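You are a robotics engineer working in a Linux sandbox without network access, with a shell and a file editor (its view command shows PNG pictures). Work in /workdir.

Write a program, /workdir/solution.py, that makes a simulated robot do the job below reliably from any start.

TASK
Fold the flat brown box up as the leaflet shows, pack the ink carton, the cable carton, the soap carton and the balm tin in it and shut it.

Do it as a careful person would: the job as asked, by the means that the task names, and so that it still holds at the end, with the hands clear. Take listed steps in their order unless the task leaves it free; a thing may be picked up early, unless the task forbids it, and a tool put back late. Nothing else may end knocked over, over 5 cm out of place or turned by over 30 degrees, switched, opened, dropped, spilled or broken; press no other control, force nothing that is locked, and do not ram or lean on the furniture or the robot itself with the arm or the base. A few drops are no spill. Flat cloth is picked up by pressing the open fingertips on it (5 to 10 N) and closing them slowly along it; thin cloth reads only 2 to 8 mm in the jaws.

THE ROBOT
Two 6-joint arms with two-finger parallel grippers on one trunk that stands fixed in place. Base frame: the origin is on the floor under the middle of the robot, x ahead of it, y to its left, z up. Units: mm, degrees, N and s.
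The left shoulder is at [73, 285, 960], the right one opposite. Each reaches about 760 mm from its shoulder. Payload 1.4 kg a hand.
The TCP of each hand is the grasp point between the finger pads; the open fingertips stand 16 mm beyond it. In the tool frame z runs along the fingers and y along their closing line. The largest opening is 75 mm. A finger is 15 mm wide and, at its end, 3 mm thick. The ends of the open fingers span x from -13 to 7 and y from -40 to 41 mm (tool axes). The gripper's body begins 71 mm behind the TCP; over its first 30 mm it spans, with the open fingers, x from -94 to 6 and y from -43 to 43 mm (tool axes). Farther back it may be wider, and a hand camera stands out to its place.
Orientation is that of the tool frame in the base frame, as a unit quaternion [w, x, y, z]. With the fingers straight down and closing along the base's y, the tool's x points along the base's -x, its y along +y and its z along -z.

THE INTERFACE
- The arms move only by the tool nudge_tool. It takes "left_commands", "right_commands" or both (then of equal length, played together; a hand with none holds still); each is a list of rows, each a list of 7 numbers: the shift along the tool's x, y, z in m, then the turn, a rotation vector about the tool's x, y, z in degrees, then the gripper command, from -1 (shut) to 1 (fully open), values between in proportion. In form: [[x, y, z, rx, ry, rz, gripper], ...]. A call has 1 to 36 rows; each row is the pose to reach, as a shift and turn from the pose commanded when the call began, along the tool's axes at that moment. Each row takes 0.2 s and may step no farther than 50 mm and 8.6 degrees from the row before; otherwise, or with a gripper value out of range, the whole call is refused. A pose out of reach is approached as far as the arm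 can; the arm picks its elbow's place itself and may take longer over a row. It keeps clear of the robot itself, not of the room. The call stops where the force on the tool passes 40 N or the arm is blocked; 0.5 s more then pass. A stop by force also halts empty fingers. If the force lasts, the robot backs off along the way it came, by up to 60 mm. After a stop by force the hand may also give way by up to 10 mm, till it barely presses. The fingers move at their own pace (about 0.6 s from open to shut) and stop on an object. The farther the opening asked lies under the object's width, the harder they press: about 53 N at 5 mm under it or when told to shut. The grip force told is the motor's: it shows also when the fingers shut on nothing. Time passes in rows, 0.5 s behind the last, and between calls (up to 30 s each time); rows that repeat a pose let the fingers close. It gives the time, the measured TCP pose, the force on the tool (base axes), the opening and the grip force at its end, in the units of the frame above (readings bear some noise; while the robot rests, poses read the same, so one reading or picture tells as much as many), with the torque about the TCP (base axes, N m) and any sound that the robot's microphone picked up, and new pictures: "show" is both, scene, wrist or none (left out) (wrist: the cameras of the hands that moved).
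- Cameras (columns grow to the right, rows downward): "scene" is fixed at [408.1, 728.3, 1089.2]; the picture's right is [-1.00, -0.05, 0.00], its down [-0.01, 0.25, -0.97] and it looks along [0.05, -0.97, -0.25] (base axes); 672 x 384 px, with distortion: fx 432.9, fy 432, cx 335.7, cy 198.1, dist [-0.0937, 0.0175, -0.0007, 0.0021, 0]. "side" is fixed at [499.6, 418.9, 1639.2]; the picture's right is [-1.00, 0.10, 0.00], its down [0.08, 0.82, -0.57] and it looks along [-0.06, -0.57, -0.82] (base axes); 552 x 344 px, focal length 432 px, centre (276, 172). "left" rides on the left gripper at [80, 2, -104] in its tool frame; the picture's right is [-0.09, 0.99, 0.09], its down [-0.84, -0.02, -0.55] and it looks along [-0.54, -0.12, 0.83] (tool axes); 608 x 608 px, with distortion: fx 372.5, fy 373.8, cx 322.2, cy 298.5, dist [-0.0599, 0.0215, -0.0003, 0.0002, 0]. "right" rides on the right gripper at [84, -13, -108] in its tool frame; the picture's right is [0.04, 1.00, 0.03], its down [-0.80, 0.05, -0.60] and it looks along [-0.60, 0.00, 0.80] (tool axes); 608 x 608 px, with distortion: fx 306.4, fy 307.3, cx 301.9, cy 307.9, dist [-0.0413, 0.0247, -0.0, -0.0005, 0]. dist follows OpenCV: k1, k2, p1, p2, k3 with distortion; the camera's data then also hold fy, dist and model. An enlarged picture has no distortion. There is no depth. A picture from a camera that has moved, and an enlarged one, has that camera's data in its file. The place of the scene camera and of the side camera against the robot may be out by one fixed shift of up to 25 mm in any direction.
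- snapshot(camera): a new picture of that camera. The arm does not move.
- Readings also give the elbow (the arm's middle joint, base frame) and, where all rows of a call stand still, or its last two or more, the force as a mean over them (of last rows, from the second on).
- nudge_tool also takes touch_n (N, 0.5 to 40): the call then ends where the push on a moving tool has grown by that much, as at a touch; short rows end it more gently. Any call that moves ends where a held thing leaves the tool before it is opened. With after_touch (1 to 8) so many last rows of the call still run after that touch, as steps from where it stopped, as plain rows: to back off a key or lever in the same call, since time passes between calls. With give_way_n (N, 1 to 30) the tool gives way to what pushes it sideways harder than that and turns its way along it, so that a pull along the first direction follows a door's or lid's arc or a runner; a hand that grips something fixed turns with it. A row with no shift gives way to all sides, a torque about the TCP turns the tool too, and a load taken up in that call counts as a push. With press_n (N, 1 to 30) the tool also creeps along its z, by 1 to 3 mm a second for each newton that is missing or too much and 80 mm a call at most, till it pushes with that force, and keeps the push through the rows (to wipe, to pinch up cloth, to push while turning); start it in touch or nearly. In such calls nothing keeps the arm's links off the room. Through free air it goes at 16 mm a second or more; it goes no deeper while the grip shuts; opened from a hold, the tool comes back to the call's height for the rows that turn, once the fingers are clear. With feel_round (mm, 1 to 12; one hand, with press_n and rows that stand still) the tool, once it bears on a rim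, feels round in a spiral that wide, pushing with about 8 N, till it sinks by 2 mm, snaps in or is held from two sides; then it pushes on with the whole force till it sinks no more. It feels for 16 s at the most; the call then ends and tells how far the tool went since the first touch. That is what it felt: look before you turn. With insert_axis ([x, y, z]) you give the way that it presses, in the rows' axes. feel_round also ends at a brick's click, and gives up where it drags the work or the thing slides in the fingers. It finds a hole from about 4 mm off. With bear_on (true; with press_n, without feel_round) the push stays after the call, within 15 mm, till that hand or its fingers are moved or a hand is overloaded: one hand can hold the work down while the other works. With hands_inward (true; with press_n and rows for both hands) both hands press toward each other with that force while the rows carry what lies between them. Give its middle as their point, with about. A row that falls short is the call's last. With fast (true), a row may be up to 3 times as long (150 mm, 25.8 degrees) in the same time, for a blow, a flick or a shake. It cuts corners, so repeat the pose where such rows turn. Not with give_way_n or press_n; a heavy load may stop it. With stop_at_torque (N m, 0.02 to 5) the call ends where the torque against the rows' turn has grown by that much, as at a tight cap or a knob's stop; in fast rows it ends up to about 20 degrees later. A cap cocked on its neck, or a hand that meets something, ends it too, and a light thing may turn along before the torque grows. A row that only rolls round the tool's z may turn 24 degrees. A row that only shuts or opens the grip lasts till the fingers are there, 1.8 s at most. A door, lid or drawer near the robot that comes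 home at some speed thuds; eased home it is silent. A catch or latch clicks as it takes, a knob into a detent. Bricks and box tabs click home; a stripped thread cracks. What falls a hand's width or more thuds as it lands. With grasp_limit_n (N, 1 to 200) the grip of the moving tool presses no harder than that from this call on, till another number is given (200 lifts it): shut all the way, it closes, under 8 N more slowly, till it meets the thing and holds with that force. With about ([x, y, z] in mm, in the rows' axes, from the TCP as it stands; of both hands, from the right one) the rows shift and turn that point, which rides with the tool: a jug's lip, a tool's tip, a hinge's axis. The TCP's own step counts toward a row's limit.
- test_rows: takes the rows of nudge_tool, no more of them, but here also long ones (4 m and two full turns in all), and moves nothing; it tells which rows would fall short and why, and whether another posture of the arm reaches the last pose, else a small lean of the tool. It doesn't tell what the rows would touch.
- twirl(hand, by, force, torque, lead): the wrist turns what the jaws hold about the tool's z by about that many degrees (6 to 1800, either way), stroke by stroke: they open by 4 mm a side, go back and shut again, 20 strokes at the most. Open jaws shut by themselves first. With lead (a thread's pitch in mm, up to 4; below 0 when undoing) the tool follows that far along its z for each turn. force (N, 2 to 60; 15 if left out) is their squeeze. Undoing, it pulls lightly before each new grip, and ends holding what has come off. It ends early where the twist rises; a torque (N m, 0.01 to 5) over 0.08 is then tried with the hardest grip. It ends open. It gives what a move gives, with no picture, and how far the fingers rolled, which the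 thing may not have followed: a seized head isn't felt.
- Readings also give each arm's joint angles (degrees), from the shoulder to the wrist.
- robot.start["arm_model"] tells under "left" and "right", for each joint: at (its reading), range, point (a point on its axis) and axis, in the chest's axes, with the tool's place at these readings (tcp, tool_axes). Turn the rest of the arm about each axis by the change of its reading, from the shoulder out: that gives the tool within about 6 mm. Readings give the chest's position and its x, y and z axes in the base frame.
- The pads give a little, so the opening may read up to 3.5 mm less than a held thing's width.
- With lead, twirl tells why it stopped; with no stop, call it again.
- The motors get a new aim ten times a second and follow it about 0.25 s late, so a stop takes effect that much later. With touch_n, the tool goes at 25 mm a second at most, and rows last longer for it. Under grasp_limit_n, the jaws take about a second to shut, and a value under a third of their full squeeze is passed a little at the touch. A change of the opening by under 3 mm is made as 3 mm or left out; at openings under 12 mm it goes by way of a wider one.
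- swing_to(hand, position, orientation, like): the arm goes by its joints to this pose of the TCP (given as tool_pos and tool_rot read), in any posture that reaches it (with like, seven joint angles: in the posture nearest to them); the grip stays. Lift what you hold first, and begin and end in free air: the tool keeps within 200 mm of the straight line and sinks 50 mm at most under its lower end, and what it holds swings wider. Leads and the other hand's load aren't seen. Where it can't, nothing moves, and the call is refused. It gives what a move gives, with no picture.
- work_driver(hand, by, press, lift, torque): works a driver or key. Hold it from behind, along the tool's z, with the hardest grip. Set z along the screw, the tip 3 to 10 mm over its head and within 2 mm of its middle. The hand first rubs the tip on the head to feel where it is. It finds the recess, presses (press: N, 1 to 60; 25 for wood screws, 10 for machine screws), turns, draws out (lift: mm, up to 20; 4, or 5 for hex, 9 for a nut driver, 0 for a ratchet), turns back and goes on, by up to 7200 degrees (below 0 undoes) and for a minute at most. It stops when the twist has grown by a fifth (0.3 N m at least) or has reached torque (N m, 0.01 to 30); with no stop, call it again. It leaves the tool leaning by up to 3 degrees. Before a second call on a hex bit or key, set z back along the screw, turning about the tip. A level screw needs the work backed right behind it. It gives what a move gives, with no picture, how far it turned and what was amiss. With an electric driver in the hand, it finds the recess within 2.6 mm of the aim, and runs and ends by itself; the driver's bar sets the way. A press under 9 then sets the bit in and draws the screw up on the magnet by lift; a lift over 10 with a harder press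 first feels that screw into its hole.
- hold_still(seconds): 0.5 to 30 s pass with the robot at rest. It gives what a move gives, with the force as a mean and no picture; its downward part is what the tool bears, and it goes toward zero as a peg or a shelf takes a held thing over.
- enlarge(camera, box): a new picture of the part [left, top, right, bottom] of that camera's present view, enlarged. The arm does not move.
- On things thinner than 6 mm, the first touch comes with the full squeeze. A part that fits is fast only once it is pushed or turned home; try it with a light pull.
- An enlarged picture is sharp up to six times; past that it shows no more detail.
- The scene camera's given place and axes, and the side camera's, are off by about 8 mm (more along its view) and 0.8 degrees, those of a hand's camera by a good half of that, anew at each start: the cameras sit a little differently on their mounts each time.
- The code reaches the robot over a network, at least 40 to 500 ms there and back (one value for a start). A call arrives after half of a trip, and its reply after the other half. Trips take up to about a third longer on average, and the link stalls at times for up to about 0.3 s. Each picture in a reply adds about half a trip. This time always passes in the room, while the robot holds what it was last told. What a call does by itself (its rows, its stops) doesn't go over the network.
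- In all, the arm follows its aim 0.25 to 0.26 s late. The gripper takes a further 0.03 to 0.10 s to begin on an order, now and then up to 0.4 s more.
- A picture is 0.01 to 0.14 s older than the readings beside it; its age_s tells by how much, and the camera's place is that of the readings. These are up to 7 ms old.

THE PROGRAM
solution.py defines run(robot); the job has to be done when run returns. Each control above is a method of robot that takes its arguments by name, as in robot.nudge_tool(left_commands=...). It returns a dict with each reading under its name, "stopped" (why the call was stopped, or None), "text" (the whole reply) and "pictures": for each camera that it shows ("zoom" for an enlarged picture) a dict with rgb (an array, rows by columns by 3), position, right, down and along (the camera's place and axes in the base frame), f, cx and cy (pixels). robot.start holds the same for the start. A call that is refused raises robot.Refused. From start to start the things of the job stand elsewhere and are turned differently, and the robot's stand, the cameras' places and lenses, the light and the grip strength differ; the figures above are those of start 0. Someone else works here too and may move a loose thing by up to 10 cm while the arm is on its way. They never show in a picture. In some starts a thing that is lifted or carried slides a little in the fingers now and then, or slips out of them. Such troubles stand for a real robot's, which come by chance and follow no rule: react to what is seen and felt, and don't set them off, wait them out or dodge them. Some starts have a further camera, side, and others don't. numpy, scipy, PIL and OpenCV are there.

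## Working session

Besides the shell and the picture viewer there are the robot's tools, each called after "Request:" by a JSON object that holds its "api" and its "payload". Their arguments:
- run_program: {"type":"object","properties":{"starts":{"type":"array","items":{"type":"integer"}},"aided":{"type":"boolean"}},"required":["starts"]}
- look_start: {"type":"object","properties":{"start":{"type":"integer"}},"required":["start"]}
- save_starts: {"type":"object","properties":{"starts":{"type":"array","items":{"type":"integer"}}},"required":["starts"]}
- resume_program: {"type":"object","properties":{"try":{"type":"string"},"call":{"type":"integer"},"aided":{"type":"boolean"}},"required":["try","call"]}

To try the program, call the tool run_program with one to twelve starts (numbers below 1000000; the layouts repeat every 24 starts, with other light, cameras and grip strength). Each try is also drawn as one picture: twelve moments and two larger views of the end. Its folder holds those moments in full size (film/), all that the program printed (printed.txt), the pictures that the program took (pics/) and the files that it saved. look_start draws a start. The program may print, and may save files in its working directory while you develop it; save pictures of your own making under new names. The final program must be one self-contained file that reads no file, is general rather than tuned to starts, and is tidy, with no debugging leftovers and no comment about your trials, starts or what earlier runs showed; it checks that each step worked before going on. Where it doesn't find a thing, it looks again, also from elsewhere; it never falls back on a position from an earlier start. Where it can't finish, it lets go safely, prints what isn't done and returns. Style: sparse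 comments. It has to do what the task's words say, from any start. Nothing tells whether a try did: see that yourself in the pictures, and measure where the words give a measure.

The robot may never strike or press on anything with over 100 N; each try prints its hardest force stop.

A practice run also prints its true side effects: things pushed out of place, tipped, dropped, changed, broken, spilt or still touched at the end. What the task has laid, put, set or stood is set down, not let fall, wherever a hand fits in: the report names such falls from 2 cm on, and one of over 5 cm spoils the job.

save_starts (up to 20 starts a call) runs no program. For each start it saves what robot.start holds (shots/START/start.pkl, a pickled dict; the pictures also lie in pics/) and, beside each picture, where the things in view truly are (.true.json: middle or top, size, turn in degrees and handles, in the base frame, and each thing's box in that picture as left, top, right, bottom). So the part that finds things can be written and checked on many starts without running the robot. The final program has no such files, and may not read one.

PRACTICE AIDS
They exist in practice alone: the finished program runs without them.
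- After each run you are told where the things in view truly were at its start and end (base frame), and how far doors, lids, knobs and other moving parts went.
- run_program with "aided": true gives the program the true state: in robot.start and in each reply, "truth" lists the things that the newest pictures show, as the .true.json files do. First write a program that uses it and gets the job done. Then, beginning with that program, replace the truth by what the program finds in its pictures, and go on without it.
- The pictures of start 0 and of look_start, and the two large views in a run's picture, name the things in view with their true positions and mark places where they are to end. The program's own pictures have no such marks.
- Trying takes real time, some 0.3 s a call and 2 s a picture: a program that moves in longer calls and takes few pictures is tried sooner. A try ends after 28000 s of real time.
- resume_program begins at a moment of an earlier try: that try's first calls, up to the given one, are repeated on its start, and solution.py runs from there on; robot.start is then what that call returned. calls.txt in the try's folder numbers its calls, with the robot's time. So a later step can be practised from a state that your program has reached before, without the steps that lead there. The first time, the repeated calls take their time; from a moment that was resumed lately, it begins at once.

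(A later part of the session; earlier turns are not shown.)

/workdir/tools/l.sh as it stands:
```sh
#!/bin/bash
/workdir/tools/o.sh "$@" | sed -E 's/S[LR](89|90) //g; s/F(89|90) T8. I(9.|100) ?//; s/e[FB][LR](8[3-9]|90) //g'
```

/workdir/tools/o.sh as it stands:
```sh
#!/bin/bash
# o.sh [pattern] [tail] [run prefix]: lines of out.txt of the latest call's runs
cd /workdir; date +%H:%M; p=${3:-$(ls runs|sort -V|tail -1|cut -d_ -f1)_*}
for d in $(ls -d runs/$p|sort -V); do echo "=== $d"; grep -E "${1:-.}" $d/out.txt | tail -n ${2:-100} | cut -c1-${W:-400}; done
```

Request:
{"api": "run_program", "payload": {"starts": [0,1,3,4,6,11], "aided": true}}

```text
start 0: the program ran to its end; ended at 220 s after 94 calls; force stops 0; side effects: lost ink broken; picture: runs/048_start0/film.png
truly, at the start (base frame, mm): flat brown box middle [513.0, -147.0, 742.0], turned 78.0 degrees; ink carton middle [355.0, 115.0, 749.0], turned 169.0 degrees; flat brown box inside top [511.0, -147.0, 744.0], turned 78.0 degrees; cable carton middle [472.0, 96.0, 749.0], turned 160.0 degrees; soap carton middle [449.0, -369.0, 750.0], turned 72.0 degrees; balm tin middle [535.0, -343.0, 750.0], turned -176.0 degrees; flat brown box right lid wing middle [360.0, 0.0, 742.0], turned to 0.0 degrees (shut 90.0, open 0.0); flat brown box lid flap middle [259.0, -91.0, 742.0], turned to -0.0 degrees (shut 90.0, open 0.0); flat brown box lid middle [339.0, -109.0, 742.0], turned to 0.1 degrees (shut 90.0, open 0.0); flat brown box right back ear middle [450.0, -9.0, 742.0], turned to -0.0 degrees (shut 90.0, open 0.0); flat brown box back wall middle [423.0, -128.0, 742.0], turned to -0.1 degrees (shut 90.0, open 0.0); flat brown box left lid wing middle [312.0, -216.0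, 742.0], turned to 0.0 degrees (shut 90.0, open 0.0); flat brown box right side middle [539.0, -29.0, 742.0], turned to -0.0 degrees (shut 90.0, open 0.0); flat brown box left back ear middle [397.0, -246.0, 742.0], turned to -0.0 degrees (shut 90.0, open 0.0); flat brown box left side middle [486.0, -266.0, 742.0], turned to -0.0 degrees (shut 90.0, open 0.0); flat brown box right front ear middle [629.0, -49.0, 742.0], turned to -0.0 degrees (shut 90.0, open 0.0)
truly, at the end (base frame, mm): flat brown box middle [513.0, -147.0, 742.0], turned 78.0 degrees; ink carton middle [377.0, 246.0, 749.0], turned -91.0 degrees; flat brown box inside top [511.0, -147.0, 744.0], turned 78.0 degrees; cable carton middle [472.0, 96.0, 749.0], turned 160.0 degrees; soap carton middle [449.0, -369.0, 750.0], turned 72.0 degrees; balm tin middle [535.0, -343.0, 750.0], turned -176.0 degrees; flat brown box right back ear middle [450.0, -9.0, 742.0], turned to -0.0 degrees (shut 90.0, open 0.0); flat brown box right side middle [539.0, -29.0, 742.0], turned to -0.0 degrees (shut 90.0, open 0.0); flat brown box right lid wing middle [360.0, 0.0, 742.0], turned to 0.0 degrees (shut 90.0, open 0.0); flat brown box left lid wing middle [312.0, -216.0, 742.0], turned to 0.0 degrees (shut 90.0, open 0.0); flat brown box right front ear middle [629.0, -49.0, 742.0], turned to -0.0 degrees (shut 90.0, open 0.0); flat brown box left back ear middle [397.0, -246.0, 742.0], turned to -0.0 degrees (shut 90.0, open 0.0); hub cover middle [657.0, 281.0, 753.0], turned 105.0 degrees; flat brown box back wall middle [423.0, -128.0, 742.0], turned to -0.1 degrees (shut 90.0, open 0.0); flat brown box lid middle [339.0, -109.0, 742.0], turned to 0.1 degrees (shut 90.0, open 0.0); flat brown box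 left side middle [486.0, -266.0, 742.0], turned to -0.0 degrees (shut 90.0, open 0.0)
truly, parts that move: flat brown box right lid wing turns from 90 (shut) to 0 (open) degrees: 0 at the start, 0 to 0 on the way, 0 at the end; flat brown box lid flap turns from 90 (shut) to 0 (open) degrees: -0 at the start, -0 to -0 on the way, -0 at the end; flat brown box lid turns from 90 (shut) to 0 (open) degrees: 0.1 at the start, 0.1 to 0.1 on the way, 0.1 at the end; flat brown box right back ear turns from 90 (shut) to 0 (open) degrees: -0 at the start, -0 to -0 on the way, -0 at the end; flat brown box back wall turns from 90 (shut) to 0 (open) degrees: -0.1 at the start, -0.1 to -0.1 on the way, -0.1 at the end; flat brown box left lid wing turns from 90 (shut) to 0 (open) degrees: 0 at the start, 0 to 0 on the way, 0 at the end; flat brown box right side turns from 90 (shut) to 0 (open) degrees: -0 at the start, -0 to -0 on the way, -0 at the end; flat brown box left back ear turns from 90 (shut) to 0 (open) degrees: -0 at the start, -0 to -0 on the way, -0 at the end
exception

start 1: the program ran to its end; ended at 136 s after 69 calls; force stops 0; side effects: none; picture: runs/048_start1/film.png
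truly, at the start (base frame, mm): flat brown box middle [408.0, -52.0, 742.0], turned -101.0 degrees; ink carton middle [316.0, 234.0, 749.0], turned 39.0 degrees; flat brown box inside top [410.0, -52.0, 743.0], turned -101.0 degrees; cable carton middle [437.0, 270.0, 749.0], turned 11.0 degrees; soap carton middle [528.0, -237.0, 750.0], turned 112.0 degrees; balm tin middle [626.0, -198.0, 752.0], turned -93.0 degrees; flat brown box left front ear middle [340.0, 85.0, 742.0], turned to -0.0 degrees (shut 90.0, open 0.0); flat brown box left side middle [431.0, 68.0, 742.0], turned to -0.0 degrees (shut 90.0, open 0.0); flat brown box wall top middle [290.0, -29.0, 742.0], turned to 0.0 degrees (shut 90.0, open 0.0); flat brown box inner wall middle [263.0, -24.0, 742.0], turned to 0.0 degrees (shut 90.0, open 0.0); flat brown box front wall middle [318.0, -35.0, 742.0], turned to 0.0 degrees (shut 90.0, open 0.0); flat brown box left back ear middle [521.0, 51.0, 742.0], turned to 0.0 degrees (shut 90.0, open 0.0); flat brown box back wall middle [499.0, -69.0, 742.0], turned to -0.0 degrees (shut 90.0, open 0.0); flat brown box right front ear middle [295.0, -154.0, 742.0], turned to 0.0 degrees (shut 90.0, open 0.0); hub cover middle [544.0, 310.0, 754.0], turned 148.0 degrees; flat brown box right side middle [386.0, -171.0, 742.0], turned to 0.0 degrees (shut 90.0, open 0.0)
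truly, at the end (base frame, mm): flat brown box middle [407.0, -25.0, 742.0], turned -93.0 degrees; ink carton middle [316.0, 234.0, 749.0], turned 39.0 degrees; flat brown box inside top [409.0, -25.0, 743.0], turned -93.0 degrees; cable carton middle [437.0, 270.0, 749.0], turned 11.0 degrees; soap carton middle [373.0, -261.0, 749.0], turned 90.0 degrees; balm tin middle [471.0, -262.0, 749.0], turned -102.0 degrees; flat brown box right front ear middle [314.0, -135.0, 766.0], turned to -36.7 degrees (shut 90.0, open 0.0); flat brown box right side middle [402.0, -122.0, 767.0], turned to 87.8 degrees (shut 90.0, open 0.0); flat brown box left front ear middle [321.0, 101.0, 742.0], turned to 0.0 degrees (shut 90.0, open 0.0); flat brown box left side middle [413.0, 97.0, 742.0], turned to 0.0 degrees (shut 90.0, open 0.0); flat brown box right back ear middle [486.0, -143.0, 766.0], turned to -36.7 degrees (shut 90.0, open 0.0); flat brown box front wall middle [315.0, -20.0, 742.0], turned to 0.0 degrees (shut 90.0, open 0.0); flat brown box wall top middle [287.0, -19.0, 742.0], turned to -0.0 degrees (shut 90.0, open 0.0); flat brown box inner wall middle [259.0, -17.0, 742.0], turned to -0.0 degrees (shut 90.0, open 0.0); flat brown box left back ear middle [504.0, 92.0, 742.0], turned to 0.0 degrees (shut 90.0, open 0.0); hub cover middle [544.0, 310.0, 754.0], turned 148.0 degrees
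truly, parts that move: flat brown box left front ear turns from 90 (shut) to 0 (open) degrees: -0 at the start, -0 to -0 on the way, 0 at the end; flat brown box left side turns from 90 (shut) to 0 (open) degrees: -0 at the start, -0 to -0 on the way, 0 at the end; flat brown box wall top turns from 90 (shut) to 0 (open) degrees: 0 at the start, 0 to 0 on the way, -0 at the end; flat brown box inner wall turns from 90 (shut) to 0 (open) degrees: 0 at the start, 0 to 0 on the way, -0 at the end; flat brown box front wall turns from 90 (shut) to 0 (open) degrees: 0 at the start, 0 to 0 on the way, 0 at the end; flat brown box left back ear turns from 90 (shut) to 0 (open) degrees: 0 at the start, 0 to 0 on the way, 0 at the end; flat brown box back wall turns from 90 (shut) to 0 (open) degrees: -0 at the start, -0 to -0 on the way, -0 at the end; flat brown box right front ear turns from 90 (shut) to 0 (open) degrees: 0 at the start, -72.7 to 0 on the way, -36.7 at the end
exception

start 3: the program ran to its end; ended at 228 s after 110 calls; force stops 0; side effects: lost cable broken; picture: runs/048_start3/film.png
truly, at the start (base frame, mm): flat brown box middle [428.0, 166.0, 740.0], turned -70.0 degrees; ink carton middle [312.0, 352.0, 747.0], turned 75.0 degrees; flat brown box inside top [429.0, 167.0, 741.0], turned -70.0 degrees; cable carton middle [536.0, 362.0, 749.0], turned -78.0 degrees; soap carton middle [400.0, -81.0, 747.0], turned -45.0 degrees; balm tin middle [511.0, -34.0, 747.0], turned -42.0 degrees; flat brown box left front ear middle [300.0, 249.0, 740.0], turned to -0.0 degrees (shut 90.0, open 0.0); flat brown box left side middle [386.0, 281.0, 740.0], turned to -0.0 degrees (shut 90.0, open 0.0); flat brown box front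 wall middle [342.0, 135.0, 740.0], turned to -0.0 degrees (shut 90.0, open 0.0); flat brown box wall top middle [315.0, 125.0, 740.0], turned to 0.0 degrees (shut 90.0, open 0.0); flat brown box inner wall middle [289.0, 116.0, 740.0], turned to 0.0 degrees (shut 90.0, open 0.0); flat brown box left back ear middle [472.0, 312.0, 740.0], turned to 0.0 degrees (shut 90.0, open 0.0); flat brown box back wall middle [514.0, 197.0, 740.0], turned to -0.0 degrees (shut 90.0, open 0.0); flat brown box right front ear middle [382.0, 20.0, 740.0], turned to -0.0 degrees (shut 90.0, open 0.0); flat brown box right side middle [469.0, 52.0, 740.0], turned to 0.0 degrees (shut 90.0, open 0.0); flat brown box left lid wing middle [561.0, 332.0, 740.0], turned to -0.0 degrees (shut 90.0, open 0.0)
truly, at the end (base frame, mm): flat brown box middle [391.0, 23.0, 740.0], turned -89.0 degrees; ink carton middle [312.0, 352.0, 747.0], turned 75.0 degrees; flat brown box inside top [392.0, 23.0, 741.0], turned -89.0 degrees; cable carton middle [372.0, 441.0, 747.0], turned -89.0 degrees; soap carton middle [488.0, 418.0, 747.0], turned 91.0 degrees; balm tin middle [371.0, 538.0, 747.0], turned 1.0 degrees; flat brown box left front ear middle [295.0, 142.0, 740.0], turned to 0.0 degrees (shut 90.0, open 0.0); flat brown box right front ear middle [306.0, -93.0, 764.0], turned to -35.0 degrees (shut 90.0, open 0.0); flat brown box left side middle [388.0, 145.0, 740.0], turned to 0.0 degrees (shut 90.0, open 0.0); flat brown box right side middle [393.0, -74.0, 765.0], turned to 87.3 degrees (shut 90.0, open 0.0); flat brown box left back ear middle [479.0, 147.0, 740.0], turned to 0.0 degrees (shut 90.0, open 0.0); flat brown box right back ear middle [479.0, -88.0, 764.0], turned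 to -35.0 degrees (shut 90.0, open 0.0); flat brown box front wall middle [299.0, 21.0, 740.0], turned to 0.0 degrees (shut 90.0, open 0.0); flat brown box wall top middle [270.0, 20.0, 740.0], turned to -0.0 degrees (shut 90.0, open 0.0); flat brown box inner wall middle [242.0, 20.0, 740.0], turned to -0.0 degrees (shut 90.0, open 0.0); flat brown box back wall middle [482.0, 25.0, 740.0], turned to 0.0 degrees (shut 90.0, open 0.0)
truly, parts that move: flat brown box left front ear turns from 90 (shut) to 0 (open) degrees: -0 at the start, -0 to -0 on the way, 0 at the end; flat brown box left side turns from 90 (shut) to 0 (open) degrees: -0 at the start, -0 to -0 on the way, 0 at the end; flat brown box front wall turns from 90 (shut) to 0 (open) degrees: -0 at the start, -0 to -0 on the way, 0 at the end; flat brown box wall top turns from 90 (shut) to 0 (open) degrees: 0 at the start, 0 to 0 on the way, -0 at the end; flat brown box inner wall turns from 90 (shut) to 0 (open) degrees: 0 at the start, 0 to 0 on the way, -0 at the end; flat brown box left back ear turns from 90 (shut) to 0 (open) degrees: 0 at the start, 0 to 0 on the way, 0 at the end; flat brown box back wall turns from 90 (shut) to 0 (open) degrees: -0 at the start, -0 to -0 on the way, 0 at the end; flat brown box right front ear turns from 90 (shut) to 0 (open) degrees: -0 at the start, -69.9 to -0 on the way, -35 at the end
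exception

start 4: the program ran to its end; ended at 232 s after 109 calls; force stops 0; side effects: lost ink broken; lost cable broken; picture: runs/048_start4/film.png
truly, at the start (base frame, mm): flat brown box middle [400.0, -104.0, 739.0], turned -119.0 degrees; ink carton middle [253.0, 73.0, 746.0], turned -98.0 degrees; flat brown box inside top [401.0, -105.0, 740.0], turned -119.0 degrees; cable carton middle [379.0, 120.0, 746.0], turned -172.0 degrees; soap carton middle [372.0, -306.0, 746.0], turned -115.0 degrees; balm tin middle [516.0, -313.0, 749.0], turned 123.0 degrees; flat brown box inner wall middle [270.0, -32.0, 739.0], turned to 0.0 degrees (shut 90.0, open 0.0); flat brown box wall top middle [295.0, -46.0, 739.0], turned to 0.0 degrees (shut 90.0, open 0.0); flat brown box left front ear middle [377.0, 47.0, 739.0], turned to -0.0 degrees (shut 90.0, open 0.0); flat brown box front wall middle [319.0, -59.0, 739.0], turned to 0.0 degrees (shut 90.0, open 0.0); flat brown box right front ear middle [260.0, -166.0, 739.0], turned to -0.0 degrees (shut 90.0, open 0.0); flat brown box right side middle [341.0, -210.0, 739.0], turned to -0.0 degrees (shut 90.0, open 0.0); flat brown box left side middle [458.0, 3.0, 739.0], turned to 0.0 degrees (shut 90.0, open 0.0); flat brown box right back ear middle [421.0, -254.0, 739.0], turned to 0.0 degrees (shut 90.0, open 0.0); flat brown box back wall middle [480.0, -148.0, 739.0], turned to 0.0 degrees (shut 90.0, open 0.0); flat brown box left back ear middle [538.0, -41.0, 739.0], turned to 0.0 degrees (shut 90.0, open 0.0)
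truly, at the end (base frame, mm): flat brown box middle [415.0, -16.0, 739.0], turned -92.0 degrees; ink carton middle [369.0, 244.0, 746.0], turned -91.0 degrees; flat brown box inside top [417.0, -16.0, 740.0], turned -92.0 degrees; cable carton middle [386.0, 341.0, 746.0], turned -88.0 degrees; soap carton middle [372.0, -306.0, 746.0], turned -115.0 degrees; balm tin middle [291.0, -280.0, 746.0], turned 126.0 degrees; flat brown box right front ear middle [324.0, -128.0, 763.0], turned to -35.2 degrees (shut 90.0, open 0.0); flat brown box right side middle [412.0, -114.0, 764.0], turned to 87.6 degrees (shut 90.0, open 0.0); flat brown box left front ear middle [327.0, 108.0, 739.0], turned to 0.0 degrees (shut 90.0, open 0.0); flat brown box left side middle [419.0, 105.0, 739.0], turned to 0.0 degrees (shut 90.0, open 0.0); flat brown box right back ear middle [497.0, -133.0, 763.0], turned to -35.2 degrees (shut 90.0, open 0.0); flat brown box front wall middle [323.0, -13.0, 739.0], turned to 0.0 degrees (shut 90.0, open 0.0); flat brown box wall top middle [295.0, -13.0, 739.0], turned to 0.0 degrees (shut 90.0, open 0.0); flat brown box inner wall middle [267.0, -12.0, 739.0], turned to 0.0 degrees (shut 90.0, open 0.0); flat brown box left back ear middle [510.0, 102.0, 739.0], turned to 0.0 degrees (shut 90.0, open 0.0); hub cover middle [576.0, 244.0, 750.0], turned 116.0 degrees
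truly, parts that move: flat brown box inner wall turns from 90 (shut) to 0 (open) degrees: 0 at the start, 0 to 0 on the way, 0 at the end; flat brown box wall top turns from 90 (shut) to 0 (open) degrees: 0 at the start, 0 to 0 on the way, 0 at the end; flat brown box left front ear turns from 90 (shut) to 0 (open) degrees: -0 at the start, -0 to -0 on the way, 0 at the end; flat brown box front wall turns from 90 (shut) to 0 (open) degrees: 0 at the start, 0 to 0 on the way, 0 at the end; flat brown box right front ear turns from 90 (shut) to 0 (open) degrees: -0 at the start, -70.2 to -0 on the way, -35.2 at the end; flat brown box right side turns from 90 (shut) to 0 (open) degrees: -0 at the start, -0 to 158.4 on the way, 87.6 at the end; flat brown box left side turns from 90 (shut) to 0 (open) degrees: 0 at the start, 0 to 0 on the way, 0 at the end; flat brown box right back ear turns from 90 (shut) to 0 (open) degrees: 0 at the start, -70.1 to 0 on the way, -35.2 at the end
exception

start 6: the program ran to its end; ended at 232 s after 106 calls; force stops 0; side effects: none; picture: runs/048_start6/film.png
truly, at the start (base frame, mm): flat brown box middle [452.0, 73.0, 733.0], turned -99.0 degrees; ink carton middle [366.0, 351.0, 740.0], turned -75.0 degrees; flat brown box inside top [454.0, 73.0, 734.0], turned -99.0 degrees; cable carton middle [500.0, 330.0, 740.0], turned -91.0 degrees; soap carton middle [640.0, -132.0, 740.0], turned -160.0 degrees; balm tin middle [346.0, -127.0, 740.0], turned -175.0 degrees; flat brown box left front ear middle [380.0, 208.0, 733.0], turned to -0.0 degrees (shut 90.0, open 0.0); flat brown box right front ear middle [342.0, -32.0, 733.0], turned to -0.0 degrees (shut 90.0, open 0.0); flat brown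 box left side middle [472.0, 193.0, 733.0], turned to 0.0 degrees (shut 90.0, open 0.0); flat brown box wall top middle [334.0, 92.0, 733.0], turned to -0.0 degrees (shut 90.0, open 0.0); flat brown box inner wall middle [306.0, 97.0, 733.0], turned to -0.0 degrees (shut 90.0, open 0.0); flat brown box front wall middle [362.0, 88.0, 733.0], turned to -0.0 degrees (shut 90.0, open 0.0); flat brown box right side middle [433.0, -47.0, 733.0], turned to 0.0 degrees (shut 90.0, open 0.0); flat brown box left back ear middle [562.0, 179.0, 733.0], turned to 0.0 degrees (shut 90.0, open 0.0); flat brown box right back ear middle [523.0, -61.0, 733.0], turned to 0.0 degrees (shut 90.0, open 0.0); flat brown box back wall middle [543.0, 58.0, 733.0], turned to -0.0 degrees (shut 90.0, open 0.0)
truly, at the end (base frame, mm): flat brown box middle [422.0, 25.0, 733.0], turned -91.0 degrees; ink carton middle [366.0, 351.0, 740.0], turned -75.0 degrees; flat brown box inside top [424.0, 25.0, 734.0], turned -91.0 degrees; cable carton middle [500.0, 330.0, 740.0], turned -91.0 degrees; soap carton middle [386.0, 457.0, 740.0], turned -91.0 degrees; balm tin middle [365.0, -201.0, 740.0], turned 153.0 degrees; flat brown box left front ear middle [332.0, 149.0, 733.0], turned to 0.0 degrees (shut 90.0, open 0.0); flat brown box right front ear middle [333.0, -87.0, 757.0], turned to -35.5 degrees (shut 90.0, open 0.0); flat brown box left side middle [425.0, 147.0, 733.0], turned to 0.0 degrees (shut 90.0, open 0.0); flat brown box right side middle [420.0, -72.0, 758.0], turned to 87.7 degrees (shut 90.0, open 0.0); flat brown box front wall middle [330.0, 27.0, 733.0], turned to 0.0 degrees (shut 90.0, open 0.0); flat brown box wall top middle [302.0, 28.0, 733.0], turned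 to -0.0 degrees (shut 90.0, open 0.0); flat brown box inner wall middle [274.0, 28.0, 733.0], turned to -0.0 degrees (shut 90.0, open 0.0); flat brown box right back ear middle [506.0, -90.0, 757.0], turned to -35.5 degrees (shut 90.0, open 0.0); flat brown box left back ear middle [516.0, 145.0, 733.0], turned to 0.0 degrees (shut 90.0, open 0.0); flat brown box back wall middle [514.0, 23.0, 733.0], turned to -0.0 degrees (shut 90.0, open 0.0)
truly, parts that move: flat brown box left front ear turns from 90 (shut) to 0 (open) degrees: -0 at the start, -0 to -0 on the way, 0 at the end; flat brown box right front ear turns from 90 (shut) to 0 (open) degrees: -0 at the start, -70.6 to -0 on the way, -35.5 at the end; flat brown box left side turns from 90 (shut) to 0 (open) degrees: 0 at the start, 0 to 0 on the way, 0 at the end; flat brown box wall top turns from 90 (shut) to 0 (open) degrees: -0 at the start, -0 to -0 on the way, -0 at the end; flat brown box inner wall turns from 90 (shut) to 0 (open) degrees: -0 at the start, -0 to -0 on the way, -0 at the end; flat brown box front wall turns from 90 (shut) to 0 (open) degrees: -0 at the start, -0 to -0 on the way, 0 at the end; flat brown box right side turns from 90 (shut) to 0 (open) degrees: 0 at the start, -0.1 to 158.6 on the way, 87.7 at the end; flat brown box left back ear turns from 90 (shut) to 0 (open) degrees: 0 at the start, 0 to 0 on the way, 0 at the end
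exception

start 11: the program ran to its end; ended at 143 s after 69 calls; force stops 0; side effects: none; picture: runs/048_start11/film.png
truly, at the start (base frame, mm): flat brown box middle [447.0, -52.0, 746.0], turned -109.0 degrees; ink carton middle [650.0, 166.0, 753.0], turned -5.0 degrees; flat brown box inside top [449.0, -52.0, 747.0], turned -109.0 degrees; cable carton middle [443.0, -250.0, 753.0], turned 72.0 degrees; soap carton middle [575.0, -287.0, 753.0], turned 77.0 degrees; balm tin middle [412.0, 201.0, 754.0], turned -92.0 degrees; flat brown box right front ear middle [320.0, -136.0, 746.0], turned to -0.0 degrees (shut 90.0, open 0.0); flat brown box right side middle [407.0, -167.0, 746.0], turned to -0.0 degrees (shut 90.0, open 0.0); flat brown box right back ear middle [493.0, -197.0, 746.0], turned to -0.0 degrees (shut 90.0, open 0.0); flat brown box front wall middle [361.0, -21.0, 746.0], turned to -0.1 degrees (shut 90.0, open 0.0); flat brown box wall top middle [334.0, -12.0, 746.0], turned to 0.0 degrees (shut 90.0, open 0.0); flat brown box inner wall middle [308.0, -3.0, 746.0], turned to 0.0 degrees (shut 90.0, open 0.0); flat brown box back wall middle [534.0, -82.0, 746.0], turned to -0.1 degrees (shut 90.0, open 0.0); flat brown box right lid wing middle [582.0, -216.0, 746.0], turned to 0.0 degrees (shut 90.0, open 0.0); flat brown box lid middle [616.0, -111.0, 746.0], turned to 0.1 degrees (shut 90.0, open 0.0); flat brown box left front ear middle [401.0, 94.0, 746.0], turned to -0.0 degrees (shut 90.0, open 0.0)
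truly, at the end (base frame, mm): flat brown box middle [421.0, -14.0, 746.0], turned -92.0 degrees; ink carton middle [687.0, 163.0, 753.0], turned -3.0 degrees; flat brown box inside top [422.0, -14.0, 747.0], turned -92.0 degrees; cable carton middle [443.0, -250.0, 753.0], turned 72.0 degrees; soap carton middle [575.0, -287.0, 753.0], turned 77.0 degrees; balm tin middle [412.0, 201.0, 754.0], turned -92.0 degrees; flat brown box right front ear middle [330.0, -126.0, 770.0], turned to -35.4 degrees (shut 90.0, open 0.0); flat brown box right side middle [418.0, -111.0, 771.0], turned to 87.3 degrees (shut 90.0, open 0.0); flat brown box left front ear middle [332.0, 110.0, 746.0], turned to 0.0 degrees (shut 90.0, open 0.0); flat brown box left side middle [424.0, 108.0, 746.0], turned to 0.0 degrees (shut 90.0, open 0.0); flat brown box right back ear middle [503.0, -130.0, 770.0], turned to -35.4 degrees (shut 90.0, open 0.0); flat brown box front wall middle [329.0, -11.0, 746.0], turned to 0.0 degrees (shut 90.0, open 0.0); flat brown box wall top middle [300.0, -10.0, 746.0], turned to 0.0 degrees (shut 90.0, open 0.0); flat brown box inner wall middle [273.0, -10.0, 746.0], turned to 0.0 degrees (shut 90.0, open 0.0); flat brown box left back ear middle [515.0, 105.0, 746.0], turned to 0.0 degrees (shut 90.0, open 0.0); flat brown box back wall middle [512.0, -16.0, 746.0], turned to -0.0 degrees (shut 90.0, open 0.0)
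truly, parts that move: flat brown box right front ear turns from 90 (shut) to 0 (open) degrees: -0 at the start, -71.1 to -0 on the way, -35.4 at the end; flat brown box right side turns from 90 (shut) to 0 (open) degrees: -0 at the start, -0 to 158.7 on the way, 87.3 at the end; flat brown box right back ear turns from 90 (shut) to 0 (open) degrees: -0 at the start, -71.1 to -0 on the way, -35.4 at the end; flat brown box front wall turns from 90 (shut) to 0 (open) degrees: -0.1 at the start, -0.1 to 0 on the way, 0 at the end; flat brown box wall top turns from 90 (shut) to 0 (open) degrees: 0 at the start, 0 to 0 on the way, 0 at the end; flat brown box inner wall turns from 90 (shut) to 0 (open) degrees: 0 at the start, 0 to 0 on the way, 0 at the end; flat brown box back wall turns from 90 (shut) to 0 (open) degrees: -0.1 at the start, -0.1 to -0 on the way, -0 at the end; flat brown box right lid wing turns from 90 (shut) to 0 (open) degrees: 0 at the start, 0 to 0 on the way, 0 at the end
exception
```

```bash
cd /workdir && W=190 tools/l.sh '^## (>|EXC|CHEAT|[0-9]+ [0-9]+s end)'
```

```text
11:38
=== runs/048_start0
## > 32 shift/shift heard: crack
## EXC <run_path>.Failed: the goods could not be cleared away from the flat box [('go', 1549), ('lay_out', 1394), ('clear_for', 1347)]
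## 94 220s end | 513,-147,742,78,0 
=== runs/048_start1
## EXC <run_path>.Failed: step went wrong: ['eFR', 'eBR'] [('go', 1549), ('make_tray', 1405), ('locate', 1539)]
## 69 136s end | 407,-25,742,-93,0 SR88 eFR-37 eBR-37
=== runs/048_start3
## > 32 shift/shift heard: crack
## EXC <run_path>.Failed: step went wrong: ['eFR', 'eBR'] [('go', 1549), ('make_tray', 1405), ('locate', 1539)]
## 110 227s end | 391,23,740,-89,0 SR87 eFR-35 eBR-35
=== runs/048_start4
## > 32 shift/shift heard: crack
## > 55 shift/shift heard: crack
## EXC <run_path>.Failed: step went wrong: ['eFR', 'eBR'] [('go', 1549), ('make_tray', 1405), ('locate', 1539)]
## 109 231s end | 415,-16,739,-92,0 SR88 eFR-35 eBR-35
=== runs/048_start6
## > 52 shift/carry stopped in row 7 (right hand): the held thing left the tool; the commanded pose is now the measured one
## EXC <run_path>.Failed: step went wrong: ['eFR', 'eBR'] [('go', 1549), ('make_tray', 1405), ('locate', 1539)]
## 106 230s end | 422,25,733,-91,0 SR88 eFR-36 eBR-36
=== runs/048_start11
## EXC <run_path>.Failed: step went wrong: ['eFR', 'eBR'] [('go', 1549), ('make_tray', 1405), ('locate', 1539)]
## 69 142s end | 421,-14,746,-92,0 SR87 eFR-35 eBR-35
```

```bash
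cd /workdir && wc -l src/*.py tools/* && cat src/a_math.py src/b_arm.py
```

```text
    64 src/a_math.py
   263 src/b_arm.py
    75 src/base0.py
   328 src/c_see.py
   150 src/c_table.py
     1 src/cal.py
   343 src/d_fold.py
   107 src/dbg.py
    49 src/dbg0.py
    21 src/e1.py
    16 src/e2.py
    30 src/e3.py
    31 src/e4.py
    18 src/e5.py
    20 src/e6.py
    24 src/e7.py
     7 src/e8.py
    21 src/e9.py
   292 src/e_pack.py
    38 src/kin0.py
     6 tools/b.sh
    66 tools/dry.py
    55 tools/fit0.py
     3 tools/full.txt
    15 tools/goods.py
    19 tools/k.py
     2 tools/l.sh
     6 tools/lg.py
     2 tools/mk.sh
    15 tools/mont.py
     4 tools/o.sh
    22 tools/pins.py
    36 tools/plan.py
    38 tools/rp.py
    15 tools/top.py
    14 tools/vis.py
  2216 total
"""Folds a flat mailer box, packs four small goods into it and shuts it."""
import itertools
import re

import cv2
import numpy as np
from scipy.ndimage import gaussian_filter1d
from scipy.optimize import least_squares
from scipy.spatial.transform import Rotation


class Failed(Exception):
    """A step did not work and cannot be put right."""


# ---------------------------------------------------------------- geometry

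X, Y, Z = np.eye(3)
norm = np.linalg.norm


def vec(*values):
    return np.array(values, float)


def unit(v):
    return np.asarray(v, float) / norm(v)


def sin(degrees):
    return np.sin(np.radians(degrees))


def cos(degrees):
    return np.cos(np.radians(degrees))


def atan(y, x):
    return np.degrees(np.arctan2(y, x))


def wrap(degrees, period=360):
    return (degrees + period / 2) % period - period / 2


def turn(rotation_vector):
    return cv2.Rodrigues(np.radians(np.asarray(rotation_vector, float)))[0]


def turn_vector(R):
    return np.degrees(Rotation.from_matrix(R).as_rotvec())


def aim(fingers, closing):
    """Tool axes with z along `fingers` and y as near to `closing` as can be."""
    z = unit(fingers)
    y = unit(closing - z * (z @ closing))
    return np.c_[np.cross(y, z), y, z]


def block(xs, ys, zs):
    return np.array(list(itertools.product(xs, ys, zs)), float)


# ---------------------------------------------------------------- arms

LOW = vec(-148, -88, 2, -88, 2, -118)
HIGH = vec(173, 118, 175, 88, 178, 118)
STIFFNESS = vec(320, 340, 340, 10, 10, 10)
STICTION = vec(0.08, 0.33, 0.2, 0.7, 0.45, 0.6)
PLAY = vec(0.14, 0.06, 0, 0, 0.04, 0.07)
TCP = vec(44, 0, 166.3)
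TIP = vec(0, 0, 16)
OPEN = 75.0
PLATFORM_X, PLATFORM_Z = 160, 845


def links(side, q):
    """Origin and axes of each link; the last is the TCP's."""
    p, R = vec(60, -300 * side, 960), turn(Z * side * q[0])
    out = [(p, R)]
    for shift, angle in (((20, 0, 0), q[1]), ((0, 0, 264), q[2]), ((-60, 0, 245), q[3])):
        p, R = p + R @ shift, R @ turn(Y * angle)
        out.append((p, R))
    p, R = p + R[:, 2] * 74, R @ turn(X * side * (q[4] - 90))
    out.append((p, R))
    R = R @ turn(Z * side * q[5])
    return out + [(p + R @ TCP, R)]


def solve(side, p, R):
    """Joint angles for a TCP pose, or None where it is too far."""
    wrist = p - R @ TCP - (60, -300 * side, 960)
    heading = atan(wrist[1], wrist[0])
    M = turn(-Z * heading) @ R
    lean = np.degrees(np.arcsin(np.clip(-M[1, 2], -1, 1)))
    pitch = atan(M[0, 2], M[2, 2]) % 360
    r, z = norm(wrist[:2]) - 20 - 74 * sin(pitch), wrist[2] - 74 * cos(pitch)
    fore = np.hypot(245, 60)
    c = (r * r + z * z - 264 ** 2 - fore ** 2) / (2 * 264 * fore)
    if abs(c) > 1:
        return None
    bend = np.degrees(np.arccos(c))
    shoulder = atan(r, z) - atan(fore * sin(bend), 264 + fore * cos(bend))
    elbow = bend + atan(60, 245)
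    return vec(side * heading, shoulder, elbow, pitch - shoulder - elbow, 90 + side * lean,
               side * atan(M[1, 0], M[1, 1]))


def tip_jacobian(side, q):
    frames = links(side, q)
    tip = frames[5][0] + frames[5][1] @ TIP
    axes = [R[:, k] * s for (_, R), k, s in zip(frames, (2, 1, 1, 1, 0, 2), (side, 1, 1, 1, side, side))]
    points = [p for p, _ in frames[:5]] + [frames[4][0]]
    return np.cross(axes, tip - np.array(points)).T / 1000


class Pose:
    """Where the fingertips are to be, how wide open, and the force they are to push with."""

    def __init__(self, p, R, gap=0.0, push=(0, 0, 0)):
        self.p, self.R, self.gap, self.push = vec(*p), R, gap, vec(*push)

    def but(self, shift=0, **changes):
        return Pose(**{**vars(self), "p": self.p + shift, **changes})

    def towards(self, other, t):
        return Pose(self.p + (other.p - self.p) * t, self.R @ turn(turn_vector(self.R.T @ other.R) * t),
                    self.gap + (other.gap - self.gap) * t, self.push + (other.push - self.push) * t)


def hand_parts(pose):
    """Fingers, body, motor and camera as convex sets of points."""
    g = pose.gap / 2
    finger = np.vstack([block((-6, 6), (g, g + 2.5), [0]), block((-50, 6), (g, g + 16), [-47]),
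                        block((-95, 6), (g, g + 24), (-68, -78))])
    wide = max(42, g + 24)
    parts = [finger, finger * (1, -1, 1), block((-95, 6), (-wide, wide), (-78, -102)),
             block((-76, -12), (-32, 32), (-102, -215)), block((-12, 102), (-22, 22), (-115, -150))]
    return [pose.p + part @ pose.R.T for part in parts]


HAND = np.vstack(hand_parts(Pose(TIP, np.eye(3), 50)) + [block((-76, -12), (-32, 32), (-130, -160, -190))])


class Arm:
    def __init__(self, name, side):
        self.name, self.side = name, side
        self.offsets, self.base, self.mount = np.zeros(6), np.zeros(3), np.zeros(6)
        self.lead, self.slack = np.zeros(6), np.zeros(6)
        self.gains = np.ones(3)
        self.q = self.goal = self.commanded = None

    def read(self, reply):
        w, x, y, z = reply[self.name + "_tool_rot"]
        self.reading = vec(*reply[self.name + "_tool_pos"]), Rotation.from_quat([x, y, z, w]).as_matrix()
        q = np.delete(reply[self.name + "_joint angles"], 2)
        finer = solve(self.side, *self.reading)
        if finer is not None and abs(finer - q).max() < 1:
            q = finer
        if self.q is not None:
            self.slack = np.clip(self.slack + self.q - q, -PLAY, PLAY)
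        self.q = q
        self.gap = reply[self.name + "_finger_gap"]
        self.force = vec(*reply[self.name + "_wrist_force"])

    def pose_at(self, q, gap=0.0):
        p, R = links(self.side, q + self.offsets)[5]
        return Pose(p + R @ TIP + self.base, R, gap)

    @property
    def now(self):
        return self.pose_at(self.q + self.slack, self.gap)

    @property
    def load(self):
        """The force that the fingertips exert, from how far the joints trail their command."""
        lag = solve(self.side, *self.commanded) - self.q - self.lead
        give = np.degrees(tip_jacobian(self.side, self.q) / STIFFNESS)
        return np.linalg.lstsq((give / (STICTION + 0.1)).T, lag / (STICTION + 0.1), rcond=None)[0]

    def joints(self, pose):
        q = solve(self.side, pose.p - pose.R @ TIP - self.base, pose.R)
        return None if q is None else q - self.offsets

    def margin(self, pose):
        """Room left to the nearest joint limit, to a stretched elbow and to the robot's platform."""
        q = self.joints(pose)
        if q is None:
            return -99
        p, R = links(self.side, q)[5]
        x, _, z = (p + HAND @ R.T).T
        return min((q - LOW).min(), (HIGH - q).min(), (q[2] - 22) / 2, np.maximum(x - PLATFORM_X, z - PLATFORM_Z).min())

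    def between(self, a, b, t):
        """The pose at which each joint has turned that part of its way from a to b."""
        first, last = self.joints(a), self.joints(b)
        if first is None or last is None:
            raise Failed(f"the {self.name} hand cannot reach {np.round(b.p)}")
        return self.pose_at(first + t * (last - first), a.towards(b, t).gap)

    def stretch(self, pose, rise=0):
        """`pose`, with the fingers pointed away from the shoulder as far as it takes to get there."""
        across = unit(np.cross(pose.p - (60, -300 * self.side, 0), Z))
        tilted = [pose.but(R=turn(across * pitch) @ pose.R) for pitch in range(0, 56, 5)]
        return max(tilted, key=lambda p: min(6, self.margin(p), self.margin(p.but(rise * Z))))

    def command_for(self, pose, before):
        """The TCP pose to ask for, so that the soft joints end at `pose` with its push."""
        q = self.joints(pose)
        self.lead = np.clip(self.lead + 1.5 * (q - self.joints(before)), -STICTION, STICTION)
        load = np.degrees(tip_jacobian(self.side, q).T @ pose.push / STIFFNESS)
        return links(self.side, np.clip(q + self.lead + load, LOW + 0.7, HIGH - 0.7))[5]

    def rows(self, poses):
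        p0, R0 = self.commanded
        out = []
        for pose in poses:
            last, step = Pose(*self.commanded), Pose(*self.command_for(pose, self.goal))
            step = last.towards(step, 1 / max(1, norm(step.p - last.p) / 48, norm(turn_vector(last.R.T @ step.R)) / 8))
            self.commanded = p, R = step.p, step.R
            self.goal = pose
            grip = np.clip(pose.gap / OPEN * 2 - 1, -1, 1)
            out.append([float(v) for v in (*R0.T @ (p - p0) / 1000, *turn_vector(R0.T @ R), grip)])
        return out

    def resync(self):
        self.commanded = self.reading
        self.goal = self.pose_at(self.q, self.goal.gap if self.goal else self.gap)
        self.lead = np.zeros(6)


class Body:
    """Both arms, moved through fingertip poses."""

    def __init__(self, robot):
        self.robot = robot
        self.arms = self.left, self.right = Arm("left", -1), Arm("right", 1)
        self.take(robot.start)
        for arm in self.arms:
            arm.resync()

    def take(self, reply):
        self.reply = reply
        for arm in self.arms:
            arm.read(reply)

    def move(self, paths, speed=150, ease=True, rest=0, carrying=False, **options):
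        """Takes each arm through its poses in step."""
        paths = {arm: [path] if isinstance(path, Pose) else list(path) for arm, path in paths.items()}
        legs = max(map(len, paths.values()))
        paths = {arm: [arm.goal] + path + path[-1:] * (legs - len(path)) for arm, path in paths.items()}
        lengths = [max(self.row_count(path[i], path[i + 1], speed) for path in paths.values()) for i in range(legs)]
        marks = np.r_[0, np.cumsum(lengths)]
        tail = [t for t in (0.9, 0.35, 0.08) if ease and t < marks[-1] - 0.2] + [0]
        ticks = np.linspace(0, marks[-1] - tail[0], int(np.ceil(marks[-1] - tail[0])) + 1)[1:]
        ticks = np.interp(np.r_[ticks, marks[-1] - vec(*tail[1:], *[0] * rest)], marks, range(legs + 1))
        rows = {}
        for arm, path in paths.items():
            rows[arm] = [path[i].towards(path[i + 1], t - i) for t in ticks for i in [min(int(t), legs - 1)]]
            if min(map(arm.margin, rows[arm])) < min(0.5, arm.margin(arm.goal) - 1):
                raise Failed(f"the {arm.name} hand cannot reach {np.round(min(rows[arm], key=arm.margin).p)}")
        self.play(rows, carrying, options)

    def play(self, rows, carrying, options):
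        """Sends the rows. Card that gives way in the jaws stops a call, which slackens both arms; then both go on."""
        stops = 0
        while any(rows.values()):
            self.take(self.robot.nudge_tool(**{arm.name + "_commands": arm.rows(rows[arm][:36]) for arm in rows}, **options))
            stop = self.reply["stopped"] or "".join(re.findall(r"\w+ hand out of reach", self.reply["text"]))
            if not stop:
                rows = {arm: poses[36:] for arm, poses in rows.items()}
                continue
            done, count, stops = int(re.search(r"\d+|$", stop)[0] or 1) - 1, max(map(len, rows.values())), stops + 1
            rows = {arm: rows.get(arm, [arm.goal] * count)[done:] for arm in self.arms}
            for arm in self.arms:
                if self.reply["stopped"] or arm.name in stop:
                    arm.resync()
            if carrying or stops > 4 or "left the tool" not in stop:
                raise Failed(stop)

    @staticmethod
    def row_count(a, b, speed):
        swing = norm(turn_vector(a.R.T @ b.R)) / min(6.5, 2 + speed / 20) + norm(b.push - a.push) / 3
        return max(norm(b.p - a.p) / (0.2 * speed), swing, abs(b.gap - a.gap) / min(25, 0.4 * speed), 1e-3)

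    def settle(self, *arms, within=1.0):
        """Works off what friction has left between goal and pose."""
        for _ in range(3):
            late = [arm for arm in arms if norm(arm.now.p - arm.goal.p) > within]
            if not late:
                return
            for arm in late:
                error = arm.joints(arm.goal) - arm.q - arm.slack
                lag = np.clip(solve(arm.side, *arm.commanded) - arm.q, -STICTION, STICTION)
                arm.commanded = links(arm.side, arm.q + lag)[5]
                arm.lead = np.clip(lag + 4 * error, -STICTION, STICTION)
            self.move({arm: arm.goal for arm in late})

    def insist(self, way, *arms, limit=12):
        """Pushes harder or less hard along `way` till the fingertips are at their goals."""
        for _ in range(5):
            short = {arm: (arm.goal.p - arm.now.p) @ way for arm in arms}
            if max(map(abs, short.values())) < 1.5:
                return True
            more = {arm: (0.17 + 0.4 * abs(way[2])) * short[arm] + 0.1 * (short[arm] - np.mean([*short.values()])) for arm in arms}
            if max(norm(arm.goal.push + more[arm] * way) for arm in arms) > limit:
                break
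            self.move({arm: arm.goal.but(push=arm.goal.push + more[arm] * way) for arm in arms}, 40)
        return False

    def travel(self, goals, **options):
        """Goes to each goal by turning the joints evenly."""
        self.move({arm: [arm.between(arm.goal, goal, t / 8) for t in range(1, 9)] for arm, goal in goals.items()}, 200, **options)

    def other(self, arm):
        return self.arms[arm.side < 0]

    def look(self, *arms):
        return [View(self.robot.snapshot(camera=arm.name)["pictures"][arm.name], arm, self.other(arm)) for arm in arms]

    def grip(self, arm, force):
        arm.goal = arm.goal.but(gap=0.0)
        self.move({arm: arm.goal}, grasp_limit_n=force)
        return arm.gap
```

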